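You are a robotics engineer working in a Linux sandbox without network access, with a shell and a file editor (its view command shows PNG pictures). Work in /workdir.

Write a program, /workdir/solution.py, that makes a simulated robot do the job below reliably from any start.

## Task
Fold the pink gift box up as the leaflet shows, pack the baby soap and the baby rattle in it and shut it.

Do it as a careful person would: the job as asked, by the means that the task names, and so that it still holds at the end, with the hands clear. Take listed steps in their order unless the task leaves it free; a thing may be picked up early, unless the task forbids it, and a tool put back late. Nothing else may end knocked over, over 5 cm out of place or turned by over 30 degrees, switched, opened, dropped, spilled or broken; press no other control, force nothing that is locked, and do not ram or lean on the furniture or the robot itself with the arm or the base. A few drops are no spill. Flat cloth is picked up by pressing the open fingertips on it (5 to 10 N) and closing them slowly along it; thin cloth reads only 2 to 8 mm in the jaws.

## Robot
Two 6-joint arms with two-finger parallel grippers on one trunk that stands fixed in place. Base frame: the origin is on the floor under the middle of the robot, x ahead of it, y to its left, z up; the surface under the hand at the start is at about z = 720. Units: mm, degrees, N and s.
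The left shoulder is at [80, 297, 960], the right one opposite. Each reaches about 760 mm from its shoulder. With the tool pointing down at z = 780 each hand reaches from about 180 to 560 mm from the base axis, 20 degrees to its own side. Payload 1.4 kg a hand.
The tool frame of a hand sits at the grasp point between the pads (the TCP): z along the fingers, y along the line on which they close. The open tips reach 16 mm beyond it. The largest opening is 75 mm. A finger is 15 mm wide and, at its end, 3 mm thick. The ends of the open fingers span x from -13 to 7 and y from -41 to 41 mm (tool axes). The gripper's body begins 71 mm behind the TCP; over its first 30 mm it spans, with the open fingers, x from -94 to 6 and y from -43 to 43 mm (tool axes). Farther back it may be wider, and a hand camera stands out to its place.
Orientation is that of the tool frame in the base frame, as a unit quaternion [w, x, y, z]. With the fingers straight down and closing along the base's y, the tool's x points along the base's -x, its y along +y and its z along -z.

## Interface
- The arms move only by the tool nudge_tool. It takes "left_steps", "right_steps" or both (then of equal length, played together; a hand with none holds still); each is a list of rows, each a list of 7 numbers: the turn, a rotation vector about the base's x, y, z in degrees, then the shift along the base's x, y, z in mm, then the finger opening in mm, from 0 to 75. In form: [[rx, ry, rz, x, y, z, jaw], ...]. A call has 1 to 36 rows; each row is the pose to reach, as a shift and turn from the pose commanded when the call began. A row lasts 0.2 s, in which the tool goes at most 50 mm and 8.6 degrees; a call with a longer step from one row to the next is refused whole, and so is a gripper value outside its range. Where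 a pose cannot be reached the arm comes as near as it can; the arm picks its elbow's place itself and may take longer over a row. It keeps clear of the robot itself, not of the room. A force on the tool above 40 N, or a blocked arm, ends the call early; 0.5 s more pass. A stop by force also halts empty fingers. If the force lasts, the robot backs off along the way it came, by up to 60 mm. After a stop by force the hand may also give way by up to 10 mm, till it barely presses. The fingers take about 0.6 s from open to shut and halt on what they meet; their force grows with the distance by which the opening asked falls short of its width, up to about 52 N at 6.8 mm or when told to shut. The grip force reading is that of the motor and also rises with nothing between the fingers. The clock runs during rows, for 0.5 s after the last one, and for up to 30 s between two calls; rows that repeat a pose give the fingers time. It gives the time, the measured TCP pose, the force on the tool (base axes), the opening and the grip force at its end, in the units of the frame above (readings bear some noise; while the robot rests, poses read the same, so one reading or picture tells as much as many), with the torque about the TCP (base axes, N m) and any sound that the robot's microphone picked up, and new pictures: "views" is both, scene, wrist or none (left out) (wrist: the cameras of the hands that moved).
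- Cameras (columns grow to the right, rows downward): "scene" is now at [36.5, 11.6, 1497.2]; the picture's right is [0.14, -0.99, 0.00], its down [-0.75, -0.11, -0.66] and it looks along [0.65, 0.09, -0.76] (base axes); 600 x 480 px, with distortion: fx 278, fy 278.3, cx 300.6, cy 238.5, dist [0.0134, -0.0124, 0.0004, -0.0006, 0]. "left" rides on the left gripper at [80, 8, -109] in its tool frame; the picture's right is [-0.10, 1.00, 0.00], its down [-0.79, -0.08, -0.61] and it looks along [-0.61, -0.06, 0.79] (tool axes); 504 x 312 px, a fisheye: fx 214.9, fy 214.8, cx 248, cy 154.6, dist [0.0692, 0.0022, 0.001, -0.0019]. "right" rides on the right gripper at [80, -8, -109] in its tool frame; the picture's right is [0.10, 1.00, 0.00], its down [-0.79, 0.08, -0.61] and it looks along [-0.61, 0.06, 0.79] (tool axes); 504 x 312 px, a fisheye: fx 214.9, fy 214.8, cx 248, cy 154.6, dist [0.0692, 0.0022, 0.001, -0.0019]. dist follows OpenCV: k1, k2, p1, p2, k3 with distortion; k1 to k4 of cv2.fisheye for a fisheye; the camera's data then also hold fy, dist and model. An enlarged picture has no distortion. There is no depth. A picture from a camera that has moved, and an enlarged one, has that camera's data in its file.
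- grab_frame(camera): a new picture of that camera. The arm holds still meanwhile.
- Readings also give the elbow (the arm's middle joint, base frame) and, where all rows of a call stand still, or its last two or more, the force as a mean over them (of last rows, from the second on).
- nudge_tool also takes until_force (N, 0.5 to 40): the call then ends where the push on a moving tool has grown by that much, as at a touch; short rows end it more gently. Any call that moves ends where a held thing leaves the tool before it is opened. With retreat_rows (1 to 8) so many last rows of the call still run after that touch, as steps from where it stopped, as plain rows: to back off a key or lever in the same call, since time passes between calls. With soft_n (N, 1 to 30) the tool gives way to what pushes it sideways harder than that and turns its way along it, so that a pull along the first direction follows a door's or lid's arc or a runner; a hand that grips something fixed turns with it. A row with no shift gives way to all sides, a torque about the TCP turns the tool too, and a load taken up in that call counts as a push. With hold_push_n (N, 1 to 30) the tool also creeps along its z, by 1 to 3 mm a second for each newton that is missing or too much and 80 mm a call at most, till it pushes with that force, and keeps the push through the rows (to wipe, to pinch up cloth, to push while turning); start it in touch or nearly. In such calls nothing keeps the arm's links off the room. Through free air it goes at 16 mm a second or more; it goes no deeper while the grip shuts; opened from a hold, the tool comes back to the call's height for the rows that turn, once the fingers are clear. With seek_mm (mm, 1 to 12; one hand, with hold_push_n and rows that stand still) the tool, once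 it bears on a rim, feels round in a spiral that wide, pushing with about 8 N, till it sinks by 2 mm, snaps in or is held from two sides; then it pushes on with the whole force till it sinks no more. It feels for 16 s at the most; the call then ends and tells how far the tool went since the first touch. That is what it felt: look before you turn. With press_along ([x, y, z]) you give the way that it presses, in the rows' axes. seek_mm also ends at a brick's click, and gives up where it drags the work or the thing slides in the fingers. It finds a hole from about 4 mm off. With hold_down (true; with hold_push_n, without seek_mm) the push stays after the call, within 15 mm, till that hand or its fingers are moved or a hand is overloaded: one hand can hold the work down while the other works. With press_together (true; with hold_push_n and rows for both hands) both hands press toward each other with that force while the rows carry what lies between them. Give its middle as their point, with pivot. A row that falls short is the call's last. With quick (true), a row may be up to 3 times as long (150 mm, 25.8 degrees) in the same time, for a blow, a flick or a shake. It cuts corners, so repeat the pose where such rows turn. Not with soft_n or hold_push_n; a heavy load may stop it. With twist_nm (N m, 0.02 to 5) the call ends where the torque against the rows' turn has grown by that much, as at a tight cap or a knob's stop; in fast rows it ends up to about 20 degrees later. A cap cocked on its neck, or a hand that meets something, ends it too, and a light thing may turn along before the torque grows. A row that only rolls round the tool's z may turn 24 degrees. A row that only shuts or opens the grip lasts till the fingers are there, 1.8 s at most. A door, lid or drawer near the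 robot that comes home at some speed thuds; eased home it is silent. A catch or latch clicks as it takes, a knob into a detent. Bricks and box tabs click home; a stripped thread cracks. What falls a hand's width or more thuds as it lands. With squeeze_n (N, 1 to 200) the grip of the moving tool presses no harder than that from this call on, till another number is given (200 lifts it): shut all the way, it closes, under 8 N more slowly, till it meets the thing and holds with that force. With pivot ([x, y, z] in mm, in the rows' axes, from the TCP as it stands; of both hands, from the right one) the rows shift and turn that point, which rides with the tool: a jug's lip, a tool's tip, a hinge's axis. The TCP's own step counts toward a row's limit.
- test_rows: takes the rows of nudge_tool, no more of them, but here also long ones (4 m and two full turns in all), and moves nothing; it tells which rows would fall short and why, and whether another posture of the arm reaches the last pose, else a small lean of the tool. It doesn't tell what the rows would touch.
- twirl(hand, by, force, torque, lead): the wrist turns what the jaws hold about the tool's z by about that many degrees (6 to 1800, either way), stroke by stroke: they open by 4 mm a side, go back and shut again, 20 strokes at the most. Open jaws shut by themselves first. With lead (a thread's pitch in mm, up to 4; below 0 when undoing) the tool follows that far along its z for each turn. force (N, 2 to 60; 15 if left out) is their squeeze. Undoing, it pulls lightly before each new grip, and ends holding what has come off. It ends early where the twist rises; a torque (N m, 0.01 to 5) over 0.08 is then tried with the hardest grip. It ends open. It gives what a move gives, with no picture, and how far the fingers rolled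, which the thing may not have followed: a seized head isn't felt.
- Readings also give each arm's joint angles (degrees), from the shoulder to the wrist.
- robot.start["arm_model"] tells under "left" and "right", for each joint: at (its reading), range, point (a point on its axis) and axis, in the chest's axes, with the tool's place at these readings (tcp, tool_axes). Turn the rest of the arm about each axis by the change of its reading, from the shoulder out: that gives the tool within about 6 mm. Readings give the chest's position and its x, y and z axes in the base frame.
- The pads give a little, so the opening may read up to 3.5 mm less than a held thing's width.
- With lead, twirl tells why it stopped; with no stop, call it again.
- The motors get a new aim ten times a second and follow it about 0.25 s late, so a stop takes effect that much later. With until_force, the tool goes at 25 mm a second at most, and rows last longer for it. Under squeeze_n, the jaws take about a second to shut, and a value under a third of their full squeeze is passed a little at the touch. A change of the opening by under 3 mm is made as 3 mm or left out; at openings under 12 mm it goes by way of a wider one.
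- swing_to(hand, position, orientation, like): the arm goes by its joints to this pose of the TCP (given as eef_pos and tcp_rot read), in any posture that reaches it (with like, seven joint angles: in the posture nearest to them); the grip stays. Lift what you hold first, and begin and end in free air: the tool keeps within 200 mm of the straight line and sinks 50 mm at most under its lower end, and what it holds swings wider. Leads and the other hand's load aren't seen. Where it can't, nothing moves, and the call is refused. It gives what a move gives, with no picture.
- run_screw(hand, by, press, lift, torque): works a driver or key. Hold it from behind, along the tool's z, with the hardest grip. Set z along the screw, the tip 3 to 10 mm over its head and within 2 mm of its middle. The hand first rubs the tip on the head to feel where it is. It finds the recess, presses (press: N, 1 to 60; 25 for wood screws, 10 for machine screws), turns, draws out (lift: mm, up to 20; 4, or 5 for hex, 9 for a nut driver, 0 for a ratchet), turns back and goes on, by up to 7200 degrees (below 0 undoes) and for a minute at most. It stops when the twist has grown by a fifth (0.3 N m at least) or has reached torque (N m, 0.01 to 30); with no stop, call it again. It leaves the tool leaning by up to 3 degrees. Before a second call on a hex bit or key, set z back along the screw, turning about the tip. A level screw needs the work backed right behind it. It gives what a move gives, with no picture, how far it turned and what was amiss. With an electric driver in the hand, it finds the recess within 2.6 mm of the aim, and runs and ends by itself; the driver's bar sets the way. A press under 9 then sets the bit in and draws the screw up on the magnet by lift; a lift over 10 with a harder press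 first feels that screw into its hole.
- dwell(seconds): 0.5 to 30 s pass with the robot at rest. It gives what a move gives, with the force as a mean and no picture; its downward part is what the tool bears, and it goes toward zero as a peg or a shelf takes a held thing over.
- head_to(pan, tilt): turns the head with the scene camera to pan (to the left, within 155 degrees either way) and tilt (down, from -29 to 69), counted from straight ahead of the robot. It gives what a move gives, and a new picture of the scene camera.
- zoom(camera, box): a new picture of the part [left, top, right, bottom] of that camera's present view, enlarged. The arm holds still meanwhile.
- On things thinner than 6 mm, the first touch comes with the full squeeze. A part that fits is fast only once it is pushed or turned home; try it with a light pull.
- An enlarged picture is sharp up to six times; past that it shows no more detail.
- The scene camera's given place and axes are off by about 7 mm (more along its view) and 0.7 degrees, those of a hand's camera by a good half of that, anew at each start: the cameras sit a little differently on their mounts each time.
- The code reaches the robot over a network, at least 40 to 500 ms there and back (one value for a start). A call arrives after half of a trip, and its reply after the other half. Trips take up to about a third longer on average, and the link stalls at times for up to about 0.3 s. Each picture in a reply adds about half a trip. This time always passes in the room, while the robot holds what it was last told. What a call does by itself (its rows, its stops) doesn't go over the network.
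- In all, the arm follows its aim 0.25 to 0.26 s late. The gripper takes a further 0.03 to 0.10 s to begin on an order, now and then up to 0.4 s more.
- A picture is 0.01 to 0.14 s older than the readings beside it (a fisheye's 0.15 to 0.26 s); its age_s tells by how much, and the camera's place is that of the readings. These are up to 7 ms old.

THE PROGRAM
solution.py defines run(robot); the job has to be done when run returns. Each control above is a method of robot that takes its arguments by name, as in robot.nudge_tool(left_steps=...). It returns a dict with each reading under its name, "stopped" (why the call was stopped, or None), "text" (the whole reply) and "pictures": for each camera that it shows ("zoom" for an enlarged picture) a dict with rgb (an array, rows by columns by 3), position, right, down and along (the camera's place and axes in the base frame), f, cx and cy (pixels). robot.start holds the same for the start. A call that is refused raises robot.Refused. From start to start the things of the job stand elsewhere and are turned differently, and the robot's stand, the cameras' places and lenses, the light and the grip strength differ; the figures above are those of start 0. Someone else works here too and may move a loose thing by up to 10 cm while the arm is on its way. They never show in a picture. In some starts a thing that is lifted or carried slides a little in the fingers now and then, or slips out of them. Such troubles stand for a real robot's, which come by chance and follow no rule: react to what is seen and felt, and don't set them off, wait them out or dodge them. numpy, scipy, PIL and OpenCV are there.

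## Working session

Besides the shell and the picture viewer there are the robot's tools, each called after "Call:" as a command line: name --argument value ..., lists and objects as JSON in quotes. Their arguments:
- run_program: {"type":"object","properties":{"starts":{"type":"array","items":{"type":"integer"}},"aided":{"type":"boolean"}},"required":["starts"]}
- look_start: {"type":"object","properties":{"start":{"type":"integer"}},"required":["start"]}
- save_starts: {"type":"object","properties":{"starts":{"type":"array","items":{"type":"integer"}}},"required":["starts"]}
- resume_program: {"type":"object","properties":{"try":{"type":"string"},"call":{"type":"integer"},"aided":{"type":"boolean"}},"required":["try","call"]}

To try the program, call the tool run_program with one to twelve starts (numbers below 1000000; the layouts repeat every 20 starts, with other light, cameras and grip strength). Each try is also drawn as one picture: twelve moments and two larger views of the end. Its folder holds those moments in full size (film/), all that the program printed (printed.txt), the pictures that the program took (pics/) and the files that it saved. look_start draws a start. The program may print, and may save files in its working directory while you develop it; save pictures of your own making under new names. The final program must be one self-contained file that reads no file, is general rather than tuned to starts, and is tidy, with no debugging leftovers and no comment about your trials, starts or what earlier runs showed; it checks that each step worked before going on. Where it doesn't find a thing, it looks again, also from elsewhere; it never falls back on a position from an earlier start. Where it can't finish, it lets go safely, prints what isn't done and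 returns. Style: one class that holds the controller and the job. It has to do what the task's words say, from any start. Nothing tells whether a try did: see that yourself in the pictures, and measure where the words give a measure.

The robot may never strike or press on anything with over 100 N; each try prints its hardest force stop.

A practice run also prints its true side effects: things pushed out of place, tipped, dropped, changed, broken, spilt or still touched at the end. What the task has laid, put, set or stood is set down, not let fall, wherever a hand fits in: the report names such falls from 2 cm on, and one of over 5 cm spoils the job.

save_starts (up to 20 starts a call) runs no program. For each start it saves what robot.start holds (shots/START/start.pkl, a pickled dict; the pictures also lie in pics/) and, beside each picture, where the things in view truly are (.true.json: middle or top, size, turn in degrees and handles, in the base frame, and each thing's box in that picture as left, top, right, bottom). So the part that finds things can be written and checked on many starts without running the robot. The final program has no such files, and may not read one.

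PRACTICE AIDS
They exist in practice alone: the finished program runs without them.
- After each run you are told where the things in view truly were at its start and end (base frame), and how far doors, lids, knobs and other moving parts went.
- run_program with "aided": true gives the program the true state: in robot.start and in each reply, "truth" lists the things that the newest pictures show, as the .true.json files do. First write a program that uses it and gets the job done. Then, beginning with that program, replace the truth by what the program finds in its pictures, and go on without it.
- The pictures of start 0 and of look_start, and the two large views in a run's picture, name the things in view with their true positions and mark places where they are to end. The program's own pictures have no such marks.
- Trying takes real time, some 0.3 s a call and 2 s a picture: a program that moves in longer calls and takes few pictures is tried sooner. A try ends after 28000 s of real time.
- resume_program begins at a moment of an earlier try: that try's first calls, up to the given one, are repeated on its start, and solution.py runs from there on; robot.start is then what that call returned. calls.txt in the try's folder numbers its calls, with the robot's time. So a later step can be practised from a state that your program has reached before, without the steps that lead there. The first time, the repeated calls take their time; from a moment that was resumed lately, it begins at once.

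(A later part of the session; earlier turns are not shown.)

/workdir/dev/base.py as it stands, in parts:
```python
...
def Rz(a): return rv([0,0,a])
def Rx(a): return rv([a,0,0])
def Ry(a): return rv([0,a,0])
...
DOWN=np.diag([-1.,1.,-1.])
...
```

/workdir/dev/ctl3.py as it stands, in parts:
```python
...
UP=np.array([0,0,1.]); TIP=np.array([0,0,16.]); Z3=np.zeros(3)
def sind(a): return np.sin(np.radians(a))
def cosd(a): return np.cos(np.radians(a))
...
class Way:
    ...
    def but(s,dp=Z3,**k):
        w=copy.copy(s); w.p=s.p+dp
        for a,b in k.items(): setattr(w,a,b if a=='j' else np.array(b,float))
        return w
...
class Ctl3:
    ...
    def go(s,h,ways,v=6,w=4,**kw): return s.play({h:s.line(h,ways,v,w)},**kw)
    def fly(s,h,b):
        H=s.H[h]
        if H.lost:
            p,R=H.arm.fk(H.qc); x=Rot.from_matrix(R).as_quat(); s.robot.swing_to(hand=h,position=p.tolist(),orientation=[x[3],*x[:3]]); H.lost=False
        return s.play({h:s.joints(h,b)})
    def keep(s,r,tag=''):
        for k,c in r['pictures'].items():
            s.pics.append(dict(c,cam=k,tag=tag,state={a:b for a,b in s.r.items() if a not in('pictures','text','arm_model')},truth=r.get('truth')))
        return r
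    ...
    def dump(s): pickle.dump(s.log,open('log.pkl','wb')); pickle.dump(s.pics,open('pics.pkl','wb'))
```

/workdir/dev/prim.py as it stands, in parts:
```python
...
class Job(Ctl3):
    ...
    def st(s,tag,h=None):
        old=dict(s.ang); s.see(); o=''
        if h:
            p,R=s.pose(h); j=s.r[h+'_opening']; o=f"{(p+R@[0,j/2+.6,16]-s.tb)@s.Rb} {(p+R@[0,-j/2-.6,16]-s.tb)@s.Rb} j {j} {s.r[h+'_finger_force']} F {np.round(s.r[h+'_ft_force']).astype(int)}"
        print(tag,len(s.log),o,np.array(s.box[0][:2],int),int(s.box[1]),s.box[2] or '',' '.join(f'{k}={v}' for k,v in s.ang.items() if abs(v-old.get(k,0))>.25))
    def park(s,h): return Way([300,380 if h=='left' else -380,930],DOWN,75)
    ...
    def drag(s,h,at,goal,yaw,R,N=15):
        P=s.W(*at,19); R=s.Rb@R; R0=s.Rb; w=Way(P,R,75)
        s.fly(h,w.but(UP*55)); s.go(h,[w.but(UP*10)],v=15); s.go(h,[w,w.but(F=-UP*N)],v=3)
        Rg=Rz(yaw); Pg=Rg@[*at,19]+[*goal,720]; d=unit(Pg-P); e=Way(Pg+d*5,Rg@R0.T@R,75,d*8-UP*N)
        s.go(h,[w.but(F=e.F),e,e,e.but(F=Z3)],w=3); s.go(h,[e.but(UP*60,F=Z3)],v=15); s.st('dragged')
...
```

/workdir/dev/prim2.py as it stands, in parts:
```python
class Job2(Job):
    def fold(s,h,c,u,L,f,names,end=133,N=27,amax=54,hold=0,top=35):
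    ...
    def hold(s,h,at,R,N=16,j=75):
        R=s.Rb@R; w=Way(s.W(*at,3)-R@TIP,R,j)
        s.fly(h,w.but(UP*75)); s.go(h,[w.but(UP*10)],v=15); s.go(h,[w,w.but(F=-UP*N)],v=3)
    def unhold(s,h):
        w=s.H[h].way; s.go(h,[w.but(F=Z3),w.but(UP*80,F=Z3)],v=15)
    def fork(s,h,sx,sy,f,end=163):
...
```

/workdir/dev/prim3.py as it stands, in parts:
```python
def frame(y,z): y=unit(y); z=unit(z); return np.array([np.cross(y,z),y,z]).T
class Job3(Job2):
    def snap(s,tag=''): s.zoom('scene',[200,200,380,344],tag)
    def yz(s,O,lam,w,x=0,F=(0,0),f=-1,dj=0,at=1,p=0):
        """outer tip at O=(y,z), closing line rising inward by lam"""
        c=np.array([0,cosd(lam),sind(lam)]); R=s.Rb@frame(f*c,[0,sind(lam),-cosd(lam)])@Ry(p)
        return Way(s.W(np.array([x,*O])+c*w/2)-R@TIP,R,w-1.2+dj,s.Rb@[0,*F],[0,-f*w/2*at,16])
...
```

```bash
cd /workdir && cat dev/prim2.py dev/prim4.py dev/aid.py dev/e8.py dev/e9.py dev/mont.py dev/dry.py
```

```text
class Job2(Job):
    def fold(s,h,c,u,L,f,names,end=133,N=27,amax=54,hold=0,top=35):
        c=np.array([*c,0.]); U=np.array([*u,0.]); P=lambda a,z:c+U*a+UP*z
        def row(a,phi,w,dz=0,dj=0,**k):
            A=P(-a,3+3*max(0,sind(phi))+dz); return s.span(A,A+w*(U*cosd(phi)+UP*sind(phi)),f,j=w-1.2+dj,**k)
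        face=lambda a,phi,t:a*cosd(phi)+L*cosd(t-phi)+1.5*sind(t-phi)-1.5*sind(phi)
        s.fly(h,row(20,-2.2,76.2,75))
        for stage in range(7):
            t0=sum(s.ang[n] for n in names); e=face(0,0,t0); a=min(amax,76.2-e-4); w=a+e
            s.go(h,[row(a,-2.2,76.2,10)],v=20); s.go(h,[row(a,-2.2,76.2),row(a,-2.2,76.2,N=N-6,M=6)],v=3)
            if t0>32:
                rows=[]; t1=min(end,90+top)
                for k in np.linspace(0,1,9):
                    t=t0+(t1-t0)*k; ph=top*max(0,(k-.25)/.75); rows.append(row(a,ph,face(a,ph,t),N=N-5,M=4*k))
                r=a*sind(top)+1; s.go(h,rows,squeeze_n=25); s.st('flat',h); back=[]
                for t in np.linspace(90+top,end,2+int((end-125)/7))[1:]:
                    B=np.array([r*cosd(t)+1.5*sind(t)+a,r*sind(t)-1.5*cosd(t)-2.5]); phi=np.degrees(np.arctan2(B[1],B[0]))
                    back.append(row(a,phi,np.linalg.norm(B),N=16,M=min(15,-cosd(t)*(.4*t+9)*.006/r*1000)))
                s.go(h,back+[back[-1]]*2); s.st(('over',end),h)
                if hold: s.r=s.robot.dwell(seconds=hold); s.st('held',h)
                s.go(h,back[::-1]+rows[::-1][:7]+[row(a,0,76.2,N=N-8),row(a,0,76.2)]); s.go(h,[row(a,0,76.2,20),row(a,0,76.2,80)],v=15); s.st('rest',h)
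                return
            up=28 if t0<4 else top
            s.go(h,[row(a,-2.2,w,dj=-4,N=N-6,M=6)]*2+[row(a,-2.2,w,dj=-9,N=N-6,M=6)]*2,squeeze_n=13 if t0<6 else 10); s.st('sq',h)
            a=s.r[h+'_opening']+1.2-e; hh=L*sind(t0+2); rows=[]
            for phi in np.linspace(-2.2,up,9)[1:]:
                d=min(45,np.degrees(np.arcsin(min(1,(hh+a*sind(phi))/L)))); rows.append(row(a,phi,face(a,phi,phi+d),dj=-8,N=N))
            s.go(h,rows); s.st(('  phi',up),h); j=s.r[h+'_opening']
            s.go(h,[row(a,up,j+1.2,dj=-8,N=N),row(a,up,j+1.2,N=N-5),row(a,up-8,76.2,N=N-8),row(a,8,76.2,N=N-10),row(a,8,76.2),row(a,8,76.2,8)],w=5); s.st('open',h)
    def hold(s,h,at,R,N=16,j=75):
        R=s.Rb@R; w=Way(s.W(*at,3)-R@TIP,R,j)
        s.fly(h,w.but(UP*75)); s.go(h,[w.but(UP*10)],v=15); s.go(h,[w,w.but(F=-UP*N)],v=3)
    def unhold(s,h):
        w=s.H[h].way; s.go(h,[w.but(F=Z3),w.but(UP*80,F=Z3)],v=15)
    def fork(s,h,sx,sy,f,end=163):
        name='ear'+('F' if sy<0 else 'B')+('R' if sx>0 else 'L'); sg=s.ang['sideR' if sx>0 else 'sideL']
        r=36 if f<0 else 45; least=32*(sx>0)
        def row(t,j,dz=0):
            e=np.array([-sx*sind(t),sy*cosd(t),0]); th=max(t,least); x=f*np.array([-sx*sind(th),sy*cosd(th),0])
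            p=np.array([sx*(86.5+42*cosd(sg)),63.4*sy,34+dz+r*sind(t)*cosd(sg)])+e*r
            R=s.Rb@np.array([x,np.cross(-UP,x),-UP]).T
            return Way(s.W(p)-R@TIP,R,j)
        t0=s.ang[name]
        s.fly(h,row(t0,44,55)); s.go(h,[row(t0,44)],v=12); t0=max(t0,least); s.go(h,[row(t0,6),row(t0,6)]); s.st('in',h)
        s.go(h,[row(t,6) for t in np.linspace(t0,end,10)]+[row(end,6)]*8,w=7.5); s.st('max',h)
        back=.6*(end-15)-2
        s.go(h,[row(t,6) for t in np.linspace(end,back,6)]+[row(back,26),row(back,26,55)],v=12,w=7.5); s.st('rest',h)
class Job4(Job3):
    def fold(s,h,c,u,L,f,names,end=160,N=27,amax=54,hold=0,top=36):
        c=np.array([*c,0.]); U=np.array([*u,0.]); P=lambda a,z:c+U*a+UP*z
        def row(a,phi,w,dz=0,dj=0,**k):
            A=P(-a,3+3*max(0,sind(phi))+dz); return s.span(A,A+w*(U*cosd(phi)+UP*sind(phi)),f,j=w-1.2+dj,**k)
        face=lambda a,phi,t:a*cosd(phi)+L*cosd(t-phi)+1.5*sind(t-phi)-1.5*sind(phi)
        s.fly(h,row(20,-2.2,76.2,75))
        for stage in range(7):
            t0=sum(s.ang[n] for n in names); e=face(0,0,t0); a=min(amax,76.2-e-4); w=a+e
            s.go(h,[row(a,-2.2,76.2,10)],v=20); s.go(h,[row(a,-2.2,76.2),row(a,-2.2,76.2,N=N-6,M=6)],v=3.4)
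            if t0>25:
                rows=[]; over=a>44; up=top+2*over
                for k in np.linspace(0,1,9):
                    t=t0+(90+up-t0)*k; ph=up*max(0,(k-.25)/.75); rows.append(row(a,ph,face(a,ph,t),N=N-5,M=4*k))
                r=a*sind(up)+1; s.go(h,rows,squeeze_n=25); s.st('flat',h); back=[]
                if over:
                    for t in np.linspace(90+up,end,6)[1:]:
                        r-=.8; B=np.array([r*cosd(t)+1.5*sind(t)+a,r*sind(t)-1.5*cosd(t)-2.5]); phi=np.degrees(np.arctan2(B[1],B[0]))
                        back.append(row(a,phi,np.linalg.norm(B),N=14,M=16))
                    s.go(h,back[:2]); s.st('over1',h); s.go(h,back[2:]+[back[-1]]*2); s.st(('over',end),h)
                    if hold: s.r=s.robot.dwell(seconds=hold)
                s.go(h,back[-2::-2]+rows[::-1][:7:2]+[row(a,0,76.2,N=N-8),row(a,0,76.2),row(a,0,76.2,8)],v=10,w=6); s.st('rest',h)
                if over: s.go(h,[row(a,0,76.2,80)],v=15); return
                continue
            s.go(h,[row(a,-2.2,w,dj=-4,N=N-6,M=6),row(a,-2.2,w,dj=-9,N=N-6,M=6),row(a,-2.2,w,dj=-9,N=N-6,M=6)],squeeze_n=13 if t0<6 else 10); s.st('sq',h)
            a=s.r[h+'_opening']+1.2-e; hh=L*sind(t0+2); rows=[]
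            for phi in np.linspace(-2.2,top,11)[1:]:
                d=min(45,np.degrees(np.arcsin(min(1,(hh+a*sind(phi))/L)))); rows.append(row(a,phi,face(a,phi,phi+d),dj=-8,N=N))
            s.go(h,rows); s.st(('  phi',top),h); j=s.r[h+'_opening']
            if j<rows[-1].j+3 and t0>10: s.go(h,[row(a,top,face(a,top,top+88),N=N-4,M=3)],v=4); s.st('on',h); j=s.r[h+'_opening']
            s.go(h,[row(a,top,j+1.2,N=N-5),row(a,top-8,76.2,N=N-8),row(a,8,76.2,N=N-10),row(a,8,76.2),row(a,8,76.2,8)],v=8,w=6); s.st('open',h)
TN={'inner wall':'inner','wall top':'top','front wall':'front','right front ear':'earFR','left front ear':'earFL','right side':'sideR','left side':'sideL','back wall':'back','right back ear':'earBR','left back ear':'earBL','lid':'lid','right lid wing':'wingR','left lid wing':'wingL','lid flap':'flap'}
def truth(r):
    a={};b=None
    for t in r.get('truth') or []:
        if t['name']=='pink gift box': b=(t['centre'],t['yaw'],t['tilt'])
        elif t['name'][14:] in TN: a[TN[t['name'][14:]]]=t['now']
    return b,a
def tr(r,tag=''):
    b,a=truth(r); print('   TRUE',tag,r.get('time_s'),b,{k:v for k,v in a.items() if abs(v)>.5})
def run(robot):
    s=Job2(robot)
    try: job(s,robot)
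    finally: s.dump()
def job(s,robot):
    s.keep(robot.head_to(pan=0,tilt=62)); s.fly('right',s.park('right'))
    s.drag('left',(0,0),(375,40),180,Rz(180)@DOWN)
    s.fold('left',(0,-123.2),(0,-1),54.5,-1,['top','inner'],end=145)
    for sx,name in ((1,'sideR'),(-1,'sideL')): s.fold('left',(86.5*sx,-10),(sx,0),53.3,sx,[name],end=135,hold=25*(sx>0))
    s.fly('left',s.park('left')); s.zoom('scene',[170,170,430,378]); s.st('end')
def run(robot):
    s=Job4(robot)
    try: job(s,robot)
    finally: s.dump()
def job(s,robot):
    s.sync(); s.st('start')
    s.hold('left',(20,-86),Rx(20)@frame([0,-1,0],-UP),j=4,N=18)
    s.fork('right',1,1,-1); s.fork('right',-1,1,1); s.unhold('left'); s.fly('left',s.park('left'))
    s.hold('right',(0,200),frame([0,-1,0],-UP))
    s.fork('left',1,-1,-1); s.fork('left',-1,-1,1); s.unhold('right'); s.fly('right',s.park('right')); s.fly('left',s.park('left')); s.snap(); s.st('ears')
    s.hold('right',(11,22),Rz(14)@frame([-1,0,0],-UP)@Ry(28),j=4,N=20); s.st('holder','right'); s.snap()
    s.lift_front('left'); s.roll_over('left'); s.unhold('right'); s.fly('right',s.park('right')); s.fly('left',s.park('left')); s.snap(); s.st('end')
import sys,glob,cv2,numpy as np
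# usage: mont.py run idx... ; writes pics/m.png
def mont(ims,cols=3,w=500,out='/workdir/pics/m.png',labels=None):
    ims=[cv2.resize(i,(w,int(i.shape[0]*w/i.shape[1])),interpolation=cv2.INTER_AREA if i.shape[1]>w else cv2.INTER_CUBIC) for i in ims]
    rows=[]
    for k in range(0,len(ims),cols):
        h=max(i.shape[0] for i in ims[k:k+cols]); W=np.zeros((h,w*cols,3),np.uint8)
        for j,i in enumerate(ims[k:k+cols]):
            W[:i.shape[0],j*w:(j+1)*w]=i
            if labels: cv2.putText(W,str(labels[k+j]),(j*w+3,14),0,.5,(0,0,255),1)
        rows.append(W)
    cv2.imwrite(out,np.vstack(rows))
if __name__=='__main__':
    run=sorted(glob.glob('/workdir/runs/*'))[-1] if sys.argv[1]=='l' else glob.glob('/workdir/runs/%03d*'%int(sys.argv[1]))[0]
    cols,w=int(sys.argv[2]),int(sys.argv[3]); fs=sorted(glob.glob(run+'/pics/*.png')); fs=[f for f in fs if '/000_' not in f]
    sel=[]
    for a in sys.argv[4:]:
        if ':' in a: sel+=fs[slice(*[int(x) if x else None for x in a.split(':')])]
        else: sel.append(fs[int(a)])
    sel=sel or fs
    mont([cv2.imread(f) for f in sel],cols,w,labels=[str(fs.index(f))+' '+f.split('/')[-1][:-4] for f in sel]); print(run,len(fs))
# offline dry run of solution.py: kinematic fake robot
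import pickle,sys,numpy as np
src=open('/workdir/solution.py').read(); G={}; exec(src,G)
S=pickle.load(open('/workdir/shots/0/start.pkl','rb'))
class Fake:
    def __init__(s):
        s.start=dict(S); s.n=0
        s.start['truth']=[dict(name='pink gift box',centre=[float(a) for a in sys.argv[1:3]]+[721],yaw=float(sys.argv[3]),tilt=0)]+[dict(name='pink gift box '+k,now=float(sys.argv[4])) for k in G['TN']]
        for t in s.start['truth'][1:]:
            if 'ear' in t['name'] or 'top' in t['name']: t['now']=0.
        s.start['stopped']=None; s.start['text']='time_s'; s.start['left_opening']=s.start['right_opening']=67.
    def __getattr__(s,k):
        def f(**kw): s.n+=1; return dict(s.start,pictures={})
        return f
G['Job'].st=lambda *a,**k:None; G['Job'].dump=lambda s:None
r=Fake(); G['run'](r); print('ok',r.n)
```

View /workdir/runs/026_start0/film.png

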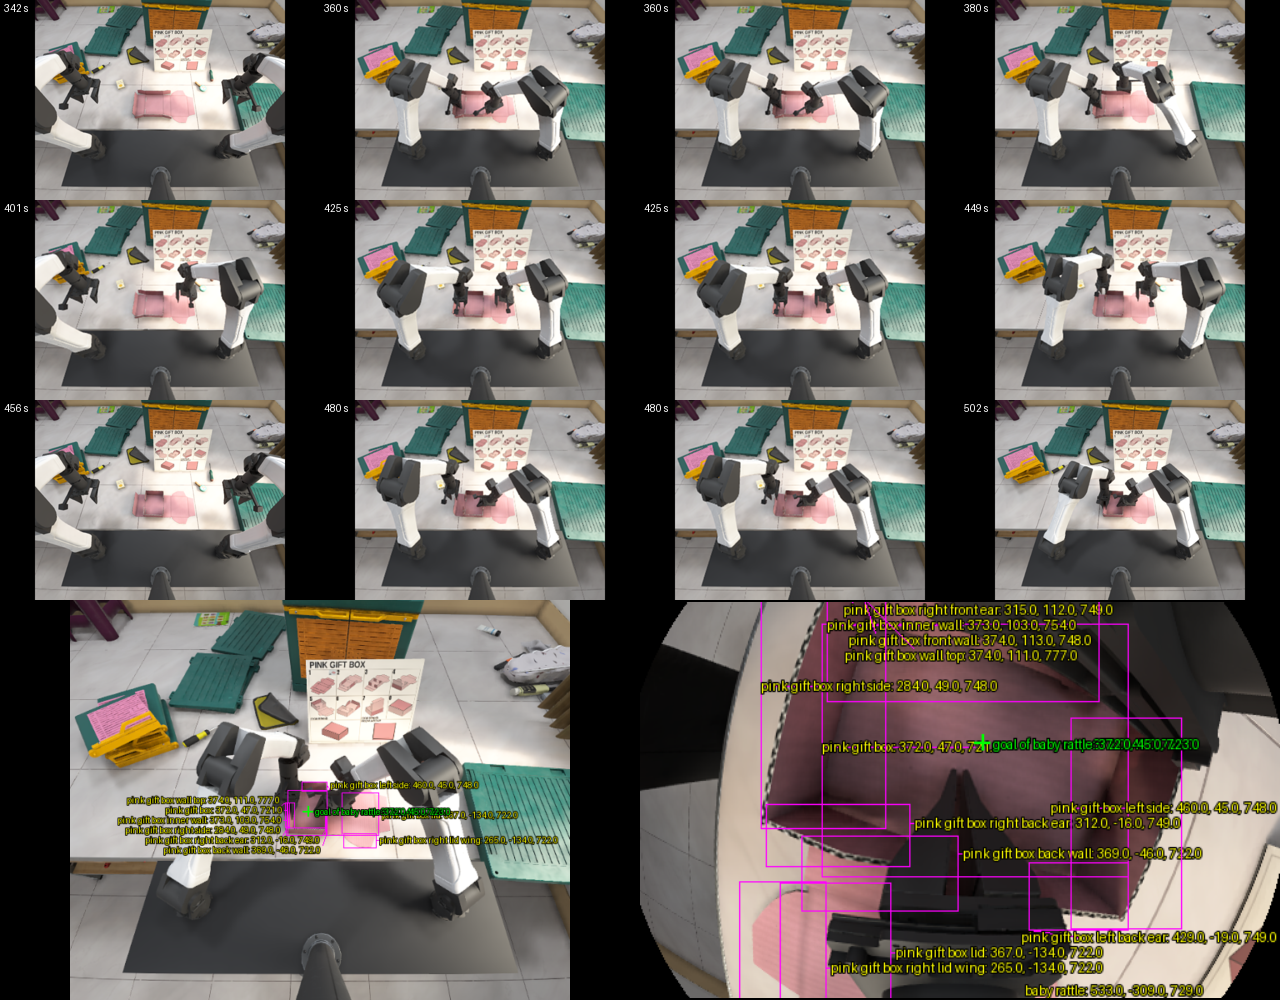

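```bash
cd /workdir && cat runs/026_start0/printed.txt | head -30; cat runs/026_start0/calls.txt | tail -25 | cut -c1-150; cat runs/025_start0/printed.txt | tail -14; python3 dev/mont.py l 3 500
```

```text
start 0  [371  46] 178  
holder 3 [10.5 21.2  5.8] [15.1 22.3  5.9] j 3.5 0.2 F [-4 -2 25] [372  47] 178  earBR=87.4 earBL=88.3 sideL=84.5
gripped 5 [   4.6 -131.6   25.5] [   4.6 -128.2   26.3] j 2.3 27.2 F [0 0 3] [372  47] 178  
lifted 6 [   5.1 -108.8   60.9] [   5.1 -105.4   60.1] j 2.3 27.5 F [-7  5  0] [372  47] 178  inner=62.8 front=36.2
rest 7 [   0.7 -144.1   82.7] [   0.6 -109.5   84.4] j 33.5 0.0 F [-1  0 -2] [372  47] 178  inner=67.4 front=15.3
up 10 [ 48.2 -66.2  38.7] [ 48.6 -13.   93. ] j 74.9 0.0 F [ 1  6 -4] [372  47] 178  earFR=91.4 front=90.5 earFL=91.3
NOTE ['stopped in row 15 (left hand): the held thing left the tool; the commanded pose is now the measured one']
135 12 [ 43.  -65.3  26.9] [ 43.  -32.2  29.3] j 32.0 3.6 F [-4  6  8] [372  47] 178  inner=126.7 top=15.2 earFR=90.0 earFL=90.0 sideR=85.9 sideL=85.9
180 13 [ 43.  -66.4  26.5] [ 42.7 -42.6  27.2] j 22.6 14.5 F [4 0 8] [372  47] 178  inner=126.1 top=28.5 sideR=86.4 sideL=86.4
('down', 10) 14 [ 42.4 -65.8  25.7] [ 42.5 -45.5  26.3] j 19.1 9.5 F [ 0  1 18] [372  47] 178  inner=124.3 top=35.9 sideR=87.0 sideL=87.0
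('down', 18) 15 [ 43.1 -66.5  25.1] [ 43.3 -46.6  25.7] j 18.7 6.8 F [-3  2 29] [372  47] 178  inner=123.5 top=37.8
('down', 26) 16 [ 46.7 -68.3  22.3] [ 47.2 -49.5  22.8] j 17.6 8.2 F [-1  1 33] [372  47] 178  inner=122.7 top=41.4
NOTE ['stops so far: 1', 'stopped in row 3 (left hand): the arm was blocked; the commanded pose is now the measured one']
Traceback (most recent call last):
  File "solution.py", line 371, in run
    try: job(s,robot)
         ~~~^^^^^^^^^
  File "solution.py", line 376, in job
    s.lift_front('left'); s.roll_over('left'); s.unhold('right'); s.fly('right',s.park('right')); s.fly('left',s.park('left')); s.snap(); s.st('end')
                          ~~~~~~~~~~~^^^^^^^^
  File "solution.py", line 334, in roll_over
    w=two((-58,z),z,(3,-F),1,-4).but(at=[-90,0,-71]); s.go(h,[w,w],squeeze_n=12); s.st(('down',F),h)
                                                      ~~~~^^^^^^^^^^^^^^^^^^^^^^
  File "solution.py", line 168, in go
    def go(s,h,ways,v=6,w=4,**kw): return s.play({h:s.line(h,ways,v,w)},**kw)
                                          ~~~~~~^^^^^^^^^^^^^^^^^^^^^^^^^^^^^
137 451.1 s nudge_tool
138 453.6 s nudge_tool
139 453.7 s zoom
140 454.7 s swing_to
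141 455.6 s swing_to
142 455.8 s grab_frame
143 461.8 s nudge_tool
144 463.6 s nudge_tool
145 466.2 s nudge_tool
146 468.3 s nudge_tool
147 472.7 s nudge_tool
148 476.2 s nudge_tool
149 476.4 s zoom
150 480.4 s nudge_tool
151 483.0 s nudge_tool
152 484.7 s nudge_tool
153 489.0 s nudge_tool
154 493.4 s nudge_tool
155 494.8 s nudge_tool
156 496.2 s nudge_tool
157 496.4 s zoom
158 497.8 s nudge_tool
159 499.1 s nudge_tool
160 500.4 s nudge_tool
161 501.5 s nudge_tool
under 41 [   2.6 -111.6    6.7] [  2.8 -57.8  60.5] j 74.9 0.0 F [ 3  2 -2] [372  47] 178  front=16.4
half 42 [  3.  -91.2  25.9] [  3.2 -37.7  80. ] j 74.9 0.1 F [ 3  4 -5] [372  47] 178  front=45.4
up 43 [  2.2 -66.6  37.2] [  3.3 -13.5  91.6] j 74.9 0.0 F [ 2  7 -3] [372  47] 178  earFR=91.5 front=90.6 earFL=91.5
touch 44 [  2.2 -66.4  36.8] [  2.2 -23.8  58.9] j 46.8 1.9 F [-1  4  0] [372  47] 178  inner=91.1 earFR=95.6 top=6.6 earFL=95.3
110 45 [  1.6 -66.4  31.3] [  1.9 -26.1  42.7] j 40.6 1.4 F [-3  4  4] [372  47] 178  inner=111.9 earFR=93.7 top=8.5 earFL=93.7
NOTE ['stopped in row 3 (left hand): the held thing left the tool; the commanded pose is now the measured one']
135 47 [  2.4 -66.4  27.5] [  2.4 -34.8  29.5] j 30.4 3.4 F [-3  5  6] [372  47] 178  inner=125.2 earFR=89.8 top=16.4 front=90.3 earFL=89.8 sideR=85.7 sideL=85.7
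160 48 [  2.2 -66.4  27.5] [  2.1 -42.6  28. ] j 22.6 16.3 F [-4  6 12] [372  47] 178  inner=126.2 top=26.7 sideR=86.3 sideL=86.3
170 49 [  2.9 -66.6  23.6] [  2.8 -50.6  23.8] j 14.8 16.9 F [ 2  2 13] [372  47] 178  inner=124.3 top=43.4 sideR=87.0 sideL=87.0
180 50 [  2.3 -66.2  21.9] [  2.3 -56.   22. ] j 9.0 20.8 F [ 1  2 13] [372  47] 178  inner=122.5 top=56.2 sideR=87.5 sideL=87.5
down 51 [  3.1 -66.7  21.5] [  3.1 -56.9  21.6] j 8.6 30.2 F [ 2  2 22] [372  47] 178  inner=120.5 top=59.0
open 52 [  0.4 -68.3   5.9] [  0.4 -49.9   5.6] j 17.2 3.8 F [-4  3 -2] [372  47] 178  inner=122.9 top=46.7
away 53 [  1.4 -70.5  96. ] [  1.3 -50.2  95.5] j 19.1 0.0 F [ 0  0 -2] [373  47] 178  inner=75.5 earFR=86.4 top=29.2 front=51.9 earFL=87.7 sideR=87.4 sideL=86.9
end 56  [373  47] 178  
/workdir/runs/026_start0 4
```

```bash
cd /workdir
sed -i 's/def fold(s,h,c,u,L,f,names,end=160,N=27,amax=54,hold=0,top=36):/def fold(s,h,c,u,L,f,names,end=160,N=27,amax=54,hold=0,top=36,stages=7):/; s/for stage in range(7):/for stage in range(stages):/' dev/prim4.py
cat > dev/prim5.py <<'E'
def chain(a,t,i,r):
    d=lambda x:np.array([-cosd(x),sind(x)]); k=a+t+i
    return np.array([-66.7,1.5])+53.2*d(a)+6.7*d(a+t)+r*d(k),d(k),np.array([sind(k),cosd(k)])
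class Job5(Job4):
    def push_over(s,h):
        t0,i0=s.ang['top'],s.ang['inner']; one=lambda O,F=(0,0),lam=45:s.yz(O,lam,46.2,F=F)
        E=chain(0,t0,i0,51.1)[0]
        def row(a,t,i,lap,F,lam=45):
            P,u,n=chain(a,t,i,51.1)
            if a+t+i<45: u=np.array([-cosd(45),sind(45)]); n=np.array([sind(45),cosd(45)])
            O=P-lap*u-2*n; O[1]=max(O[1],5); return one(O,F*n,lam)
        s.fly(h,one((E[0]-25,70))); s.go(h,[one((E[0]-15,7))],v=15); s.go(h,[one((E[0]-5,5)),row(0,t0,i0,12,.5)],v=4); s.st('under',h)
        s.go(h,[row(a,t0,i0,l,F) for a,l,F in((8,14,2),(16,17,2.5),(30,22,3))]); s.st('30',h); s.snap()
        s.go(h,[row(a,t0,i0,26,3.3) for a in(45,60,75,90)]); s.st('up',h); s.snap()
        for ts in((0,15,30),(45,60),(75,90)):
            s.go(h,[row(90,t0+t*(90-t0)/90,i0,26,9) for t in ts]); s.st(('top',ts[-1]),h)
        s.snap()
        s.go(h,[row(90,90,i0+15,26,9)]*3); s.st('more',h)
        s.go(h,[row(90,70,i0,26,5),row(90,45,i0,26,2),row(70,45,i0,26,1),row(45,45,i0,26,0),row(30,45,i0,26,0)],v=10); s.st('rest',h); s.snap()
    def roll_over(s,h):
        one=lambda O,F=(0,0):s.yz(O,45,76.2,F=F)
        s.go(h,[one((-140,60))],v=15); s.go(h,[one((-118,22)),one((-100,24),(2,1)),one((-92,29),(3,2)),one((-80,36),(5,2)),one((-69,40),(7,0))]); s.st('up',h)
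        def two(I,zo,F,dj=0):
            d=np.array(I)-(-68.2,zo); return s.yz((-68.2,zo),np.degrees(np.arctan2(d[1],d[0])),np.linalg.norm(d),F=F,dj=dj)
        s.go(h,[two((-26,72),36,(6.5,0)),two((-27,57),36,(4,-3))],squeeze_n=45); s.st('90',h)
        s.go(h,[two((-27,43),34,(3,-5)),two((-32,27),27,(3,-6))]); s.st('135',h)
        s.go(h,[two((-43,18),18,(3,-6))]); s.st('160',h); s.snap()
        s.go(h,[two((-50,14),14,(3,-5))]); s.st('170',h)
        s.go(h,[two((-57,13),13,(3,-5),-2)]); s.st('180',h)
        s.go(h,[two((-58,12),12,(3,-8),-7)]*2); s.st('home',h); s.snap()
        s.go(h,[two((-48,14),14,(0,0))]*2); s.st('open',h)
        s.go(h,[two((-48,14),14,(0,0)).but(UP*80)],v=15); s.st('away',h)
E
cat > dev/e12.py <<'E'
def run(robot):
    s=Job5(robot)
    try: job(s,robot)
    finally: s.dump()
def job(s,robot):
    s.keep(robot.head_to(pan=0,tilt=62)); s.fly('right',s.park('right'))
    s.drag('left',(0,0),(375,40),180,Rz(180)@DOWN)
    s.fold('left',(0,-123.2),(0,-1),54.5,-1,['top','inner'],stages=1); s.go('left',[s.H['left'].way.but(UP*70)],v=15)
    for sx,name in ((1,'sideR'),(-1,'sideL')): s.fold('left',(86.5*sx,-45),(sx,0),53.3,sx,[name],end=162,hold=12)
    s.hold('left',(20,-86),Rx(20)@frame([0,-1,0],-UP),j=4,N=18)
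    s.fork('right',1,1,-1); s.fork('right',-1,1,1); s.unhold('left'); s.fly('left',s.park('left'))
    s.hold('right',(0,200),frame([0,-1,0],-UP))
    s.fork('left',1,-1,-1); s.fork('left',-1,-1,1); s.unhold('right'); s.fly('right',s.park('right')); s.fly('left',s.park('left')); s.snap(); s.st('ears')
    s.hold('right',(11,22),Rz(14)@frame([-1,0,0],-UP)@Ry(28),j=4,N=20); s.st('holder','right')
    s.push_over('left'); s.roll_over('left'); s.unhold('right'); s.fly('right',s.park('right')); s.fly('left',s.park('left')); s.snap(); s.st('end')
E
./b.sh dev/base.py dev/st0.py dev/ctl3.py dev/aid.py dev/prim.py dev/prim2.py dev/prim3.py dev/prim4.py dev/prim5.py dev/e12.py
python3 dev/dry.py 375 40 180 10 2>&1 | tail -3;  python3 dev/dry.py 375 40 180 60 2>&1 | tail -3
```

```text
    raise LinAlgError("SVD did not converge")
numpy.linalg.LinAlgError: SVD did not converge
    raise LinAlgError("SVD did not converge")
numpy.linalg.LinAlgError: SVD did not converge
```

```bash
cd /workdir && python3 dev/dry.py 375 40 180 10 2>&1 | head -30
```

```text
<string>:97: RuntimeWarning: invalid value encountered in divide
numpy/linalg/_linalg.py:2431: RuntimeWarning: invalid value encountered in det
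  r = _umath_linalg.det(a, signature=signature)
Traceback (most recent call last):
  File "/workdir/dev/dry.py", line 16, in <module>
    r=Fake(); G['run'](r); print('ok',r.n)
              ~~~~~~~~^^^
  File "<string>", line 403, in run
  File "<string>", line 407, in job
  File "<string>", line 220, in drag
  File "<string>", line 168, in go
  File "<string>", line 150, in play
  File "<string>", line 5, in tov
  File "scipy/spatial/transform/_rotation.pyx", line 1159, in scipy.spatial.transform._rotation.Rotation.from_matrix
numpy.linalg.LinAlgError: SVD did not converge
```

```bash
cd /workdir && python3 dev/dry.py 372 47 178 10 2>&1 | tail -3;  python3 dev/dry.py 372 47 178 60 2>&1 | tail -3
```

```text
  File "<string>", line 129, in line
  File "<string>", line 114, in solve
RuntimeError: unreachable right [452.6 -21.8 858.2] [32.6 73.7 15.2 88.  90.  31.4] 16.32244301258532
ok 96
```

Call:
run_program --starts '[0]' --aided true

```text
start 0: the program ran to its end; ended at 376 s after 129 calls; force stops 0; side effects: none; picture: runs/027_start0/film.png
truly, at the start (base frame, mm): pink gift box middle [429.0, 115.0, 721.0], turned 178.0 degrees; baby soap middle [547.0, 313.0, 729.0], turned 113.0 degrees; pink gift box inside top [429.0, 113.0, 723.0], turned 178.0 degrees; baby rattle middle [533.0, -309.0, 729.0], turned 130.0 degrees; pink gift box inner wall middle [434.0, 268.0, 721.0], turned to -0.0 degrees (shut 90.0, open 0.0); pink gift box wall top middle [433.0, 238.0, 721.0], turned to -0.0 degrees (shut 90.0, open 0.0); pink gift box front wall middle [432.0, 208.0, 721.0], turned to -0.0 degrees (shut 90.0, open 0.0); pink gift box right front ear middle [319.0, 211.0, 721.0], turned to -0.0 degrees (shut 90.0, open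 0.0); pink gift box left front ear middle [545.0, 204.0, 721.0], turned to -0.0 degrees (shut 90.0, open 0.0); pink gift box right side middle [316.0, 119.0, 721.0], turned to -0.0 degrees (shut 90.0, open 0.0); pink gift box left side middle [542.0, 112.0, 721.0], turned to -0.0 degrees (shut 90.0, open 0.0); pink gift box back wall middle [426.0, 22.0, 721.0], turned to -0.0 degrees (shut 90.0, open 0.0); pink gift box right back ear middle [313.0, 26.0, 721.0], turned to 0.0 degrees (shut 90.0, open 0.0); pink gift box left back ear middle [539.0, 19.0, 721.0], turned to 0.0 degrees (shut 90.0, open 0.0); pink gift box lid middle [423.0, -66.0, 721.0], turned to -0.0 degrees (shut 90.0, open 0.0); pink gift box right lid wing middle [321.0, -66.0, 721.0], turned to 0.0 degrees (shut 90.0, open 0.0)
truly, at the end (base frame, mm): pink gift box middle [379.0, 48.0, 722.0], turned 179.0 degrees; baby soap middle [547.0, 313.0, 729.0], turned 113.0 degrees; pink gift box inside top [379.0, 46.0, 723.0], turned 179.0 degrees; baby rattle middle [533.0, -309.0, 729.0], turned 130.0 degrees; pink gift box lid flap middle [374.0, -217.0, 722.0], turned to 0.4 degrees (shut 90.0, open 0.0); pink gift box wall top middle [380.0, 147.0, 767.0], turned to 34.4 degrees (shut 90.0, open 0.0); pink gift box inner wall middle [380.0, 124.0, 782.0], turned to 66.8 degrees (shut 90.0, open 0.0); pink gift box right lid wing middle [274.0, -135.0, 722.0], turned to 0.0 degrees (shut 90.0, open 0.0); pink gift box right front ear middle [320.0, 113.0, 750.0], turned to 86.9 degrees (shut 90.0, open 0.0); pink gift box front wall middle [380.0, 131.0, 742.0], turned to 51.8 degrees (shut 90.0, open 0.0); pink gift box lid middle [375.0, -134.0, 722.0], turned to -0.1 degrees (shut 90.0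, open 0.0); pink gift box left front ear middle [439.0, 111.0, 750.0], turned to 87.6 degrees (shut 90.0, open 0.0); pink gift box left lid wing middle [477.0, -138.0, 722.0], turned to 0.0 degrees (shut 90.0, open 0.0); pink gift box right side middle [290.0, 49.0, 748.0], turned to 85.8 degrees (shut 90.0, open 0.0); screwdriver middle [680.0, -419.0, 731.0], turned 84.0 degrees; pink gift box back wall middle [377.0, -46.0, 722.0], turned to 0.1 degrees (shut 90.0, open 0.0)
truly, parts that move: pink gift box inner wall turns from 90 (shut) to 0 (open) degrees: -0 at the start, -0 to 117.4 on the way, 66.8 at the end; pink gift box wall top turns from 90 (shut) to 0 (open) degrees: -0 at the start, -0 to 67.1 on the way, 34.4 at the end; pink gift box front wall turns from 90 (shut) to 0 (open) degrees: -0 at the start, -0.1 to 91 on the way, 51.8 at the end; pink gift box right front ear turns from 90 (shut) to 0 (open) degrees: -0 at the start, -21.6 to 157.3 on the way, 86.9 at the end; pink gift box left front ear turns from 90 (shut) to 0 (open) degrees: -0 at the start, -23.4 to 158.2 on the way, 87.6 at the end; pink gift box right side turns from 90 (shut) to 0 (open) degrees: -0 at the start, -0 to 143.9 on the way, 85.8 at the end; pink gift box left side turns from 90 (shut) to 0 (open) degrees: -0 at the start, -0 to 144.6 on the way, 86.3 at the end; pink gift box back wall turns from 90 (shut) to 0 (open) degrees: -0 at the start, -0.7 to 0.5 on the way, 0.1 at the end
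5 [   4.5 -141.3   51.2] [   4.1 -108.8   84.3] j 45.2 1.8 F [ 3  3 -2] [378  48] 179  inner=26.1 top=10.0 front=20.4
up 96 [  2.7 -56.9  88.2] [  3.1 -25.  121.9] j 45.2 0.8 F [ 4  2 -2] [378  48] 179  inner=21.7 top=7.4 front=87.1 earFR=89.1 earFL=89.2
('top', 30) 97 [  3.1 -36.8  79.4] [  3.9  -5.3 113.1] j 44.9 0.1 F [0 3 5] [378  48] 179  inner=34.7 top=22.8 front=91.0 earFR=96.5 earFL=97.4
('top', 60) 98 [  2.7 -30.8  60.7] [ 3.7  1.1 93.4] j 44.5 0.0 F [0 0 7] [378  48] 179  inner=36.2 top=57.8 front=89.8 earFR=95.6 earFL=95.0 sideR=83.8
('top', 90) 99 [  2.1 -35.7  46. ] [ 2.4 -2.9 77.8] j 44.5 0.1 F [ 2  0 11] [378  48] 179  inner=67.9 front=90.4 earFR=93.7 earFL=93.7 sideR=85.7 sideL=85.7
more 100 [  1.6 -38.7  45.3] [ 1.5 -6.5 77.1] j 44.1 0.1 F [-1 -3 14] [378  48] 179  inner=61.5 top=67.1 front=86.9 earFR=89.2 earFL=89.2 sideR=86.5 sideL=86.5
rest 101 [   1.  -117.    60.7] [  0.4 -84.6  93.6] j 44.9 0.1 F [-4 -1  2] [378  48] 179  inner=33.4 top=34.0 front=45.4 earFR=86.9 earFL=87.6 sideR=85.8
up 103 [  2.8 -66.7  39. ] [  2.9 -13.9  93.9] j 74.9 1.5 F [ 0  6 -2] [378  48] 179  front=90.5 earFR=91.5 earFL=91.6
90 104 [  2.  -66.4  40. ] [  2.2 -25.8  61.1] j 44.5 1.2 F [-3  6  2] [378  48] 179  inner=43.9 top=47.8 earFR=92.7 earFL=93.3
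135 105 [  1.1 -66.2  29.2] [  1.4 -30.3  29.8] j 34.7 4.2 F [-3  6  8] [378  48] 179  inner=77.9 top=60.8 earFR=93.1 sideR=86.3
NOTE ['stopped in row 2 (left hand): the held thing left the tool; the commanded pose is now the measured one']
160 107 [  0.5 -66.5  11.8] [  0.4 -42.7  12. ] j 22.6 3.0 F [0 2 6] [378  48] 179  inner=101.7 top=62.3 front=90.0 earFR=90.8 earFL=90.8 sideR=87.6 sideL=87.6
NOTE ['stopped in row 1 (left hand): the held thing left the tool; the commanded pose is now the measured one']
170 109 [  0.5 -66.9   6.3] [  0.5 -48.1   6.4] j 17.6 2.9 F [0 2 6] [378  48] 179  inner=109.6 top=60.7 front=89.5 earFR=89.6 earFL=89.6 sideR=88.1 sideL=88.1
180 110 [ -0.  -66.4   5.7] [ -0.1 -56.6   5.6] j 8.6 44.2 F [2 0 3] [378  48] 179  inner=117.3 top=62.4 front=90.4 earFR=89.9 earFL=89.9
home 111 [ -0.5 -66.1   6.2] [ -0.5 -56.3   6.1] j 8.6 44.2 F [ 3  0 11] [378  48] 179  
open 112 [ -0.1 -68.5   7.4] [ -0.1 -50.1   7.2] j 17.2 1.3 F [-4  2  0] [378  48] 179  inner=114.2 top=56.3 front=89.7 earFR=89.6 earFL=89.6
away 113 [  1.7 -72.9  94.4] [  1.6 -51.8  93.9] j 19.9 0.0 F [-1  0 -2] [379  47] 179  inner=66.8 top=34.4 front=51.8 earFR=86.9 earFL=87.6 sideR=85.8 sideL=86.3
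end 116  [379  48] 179
```

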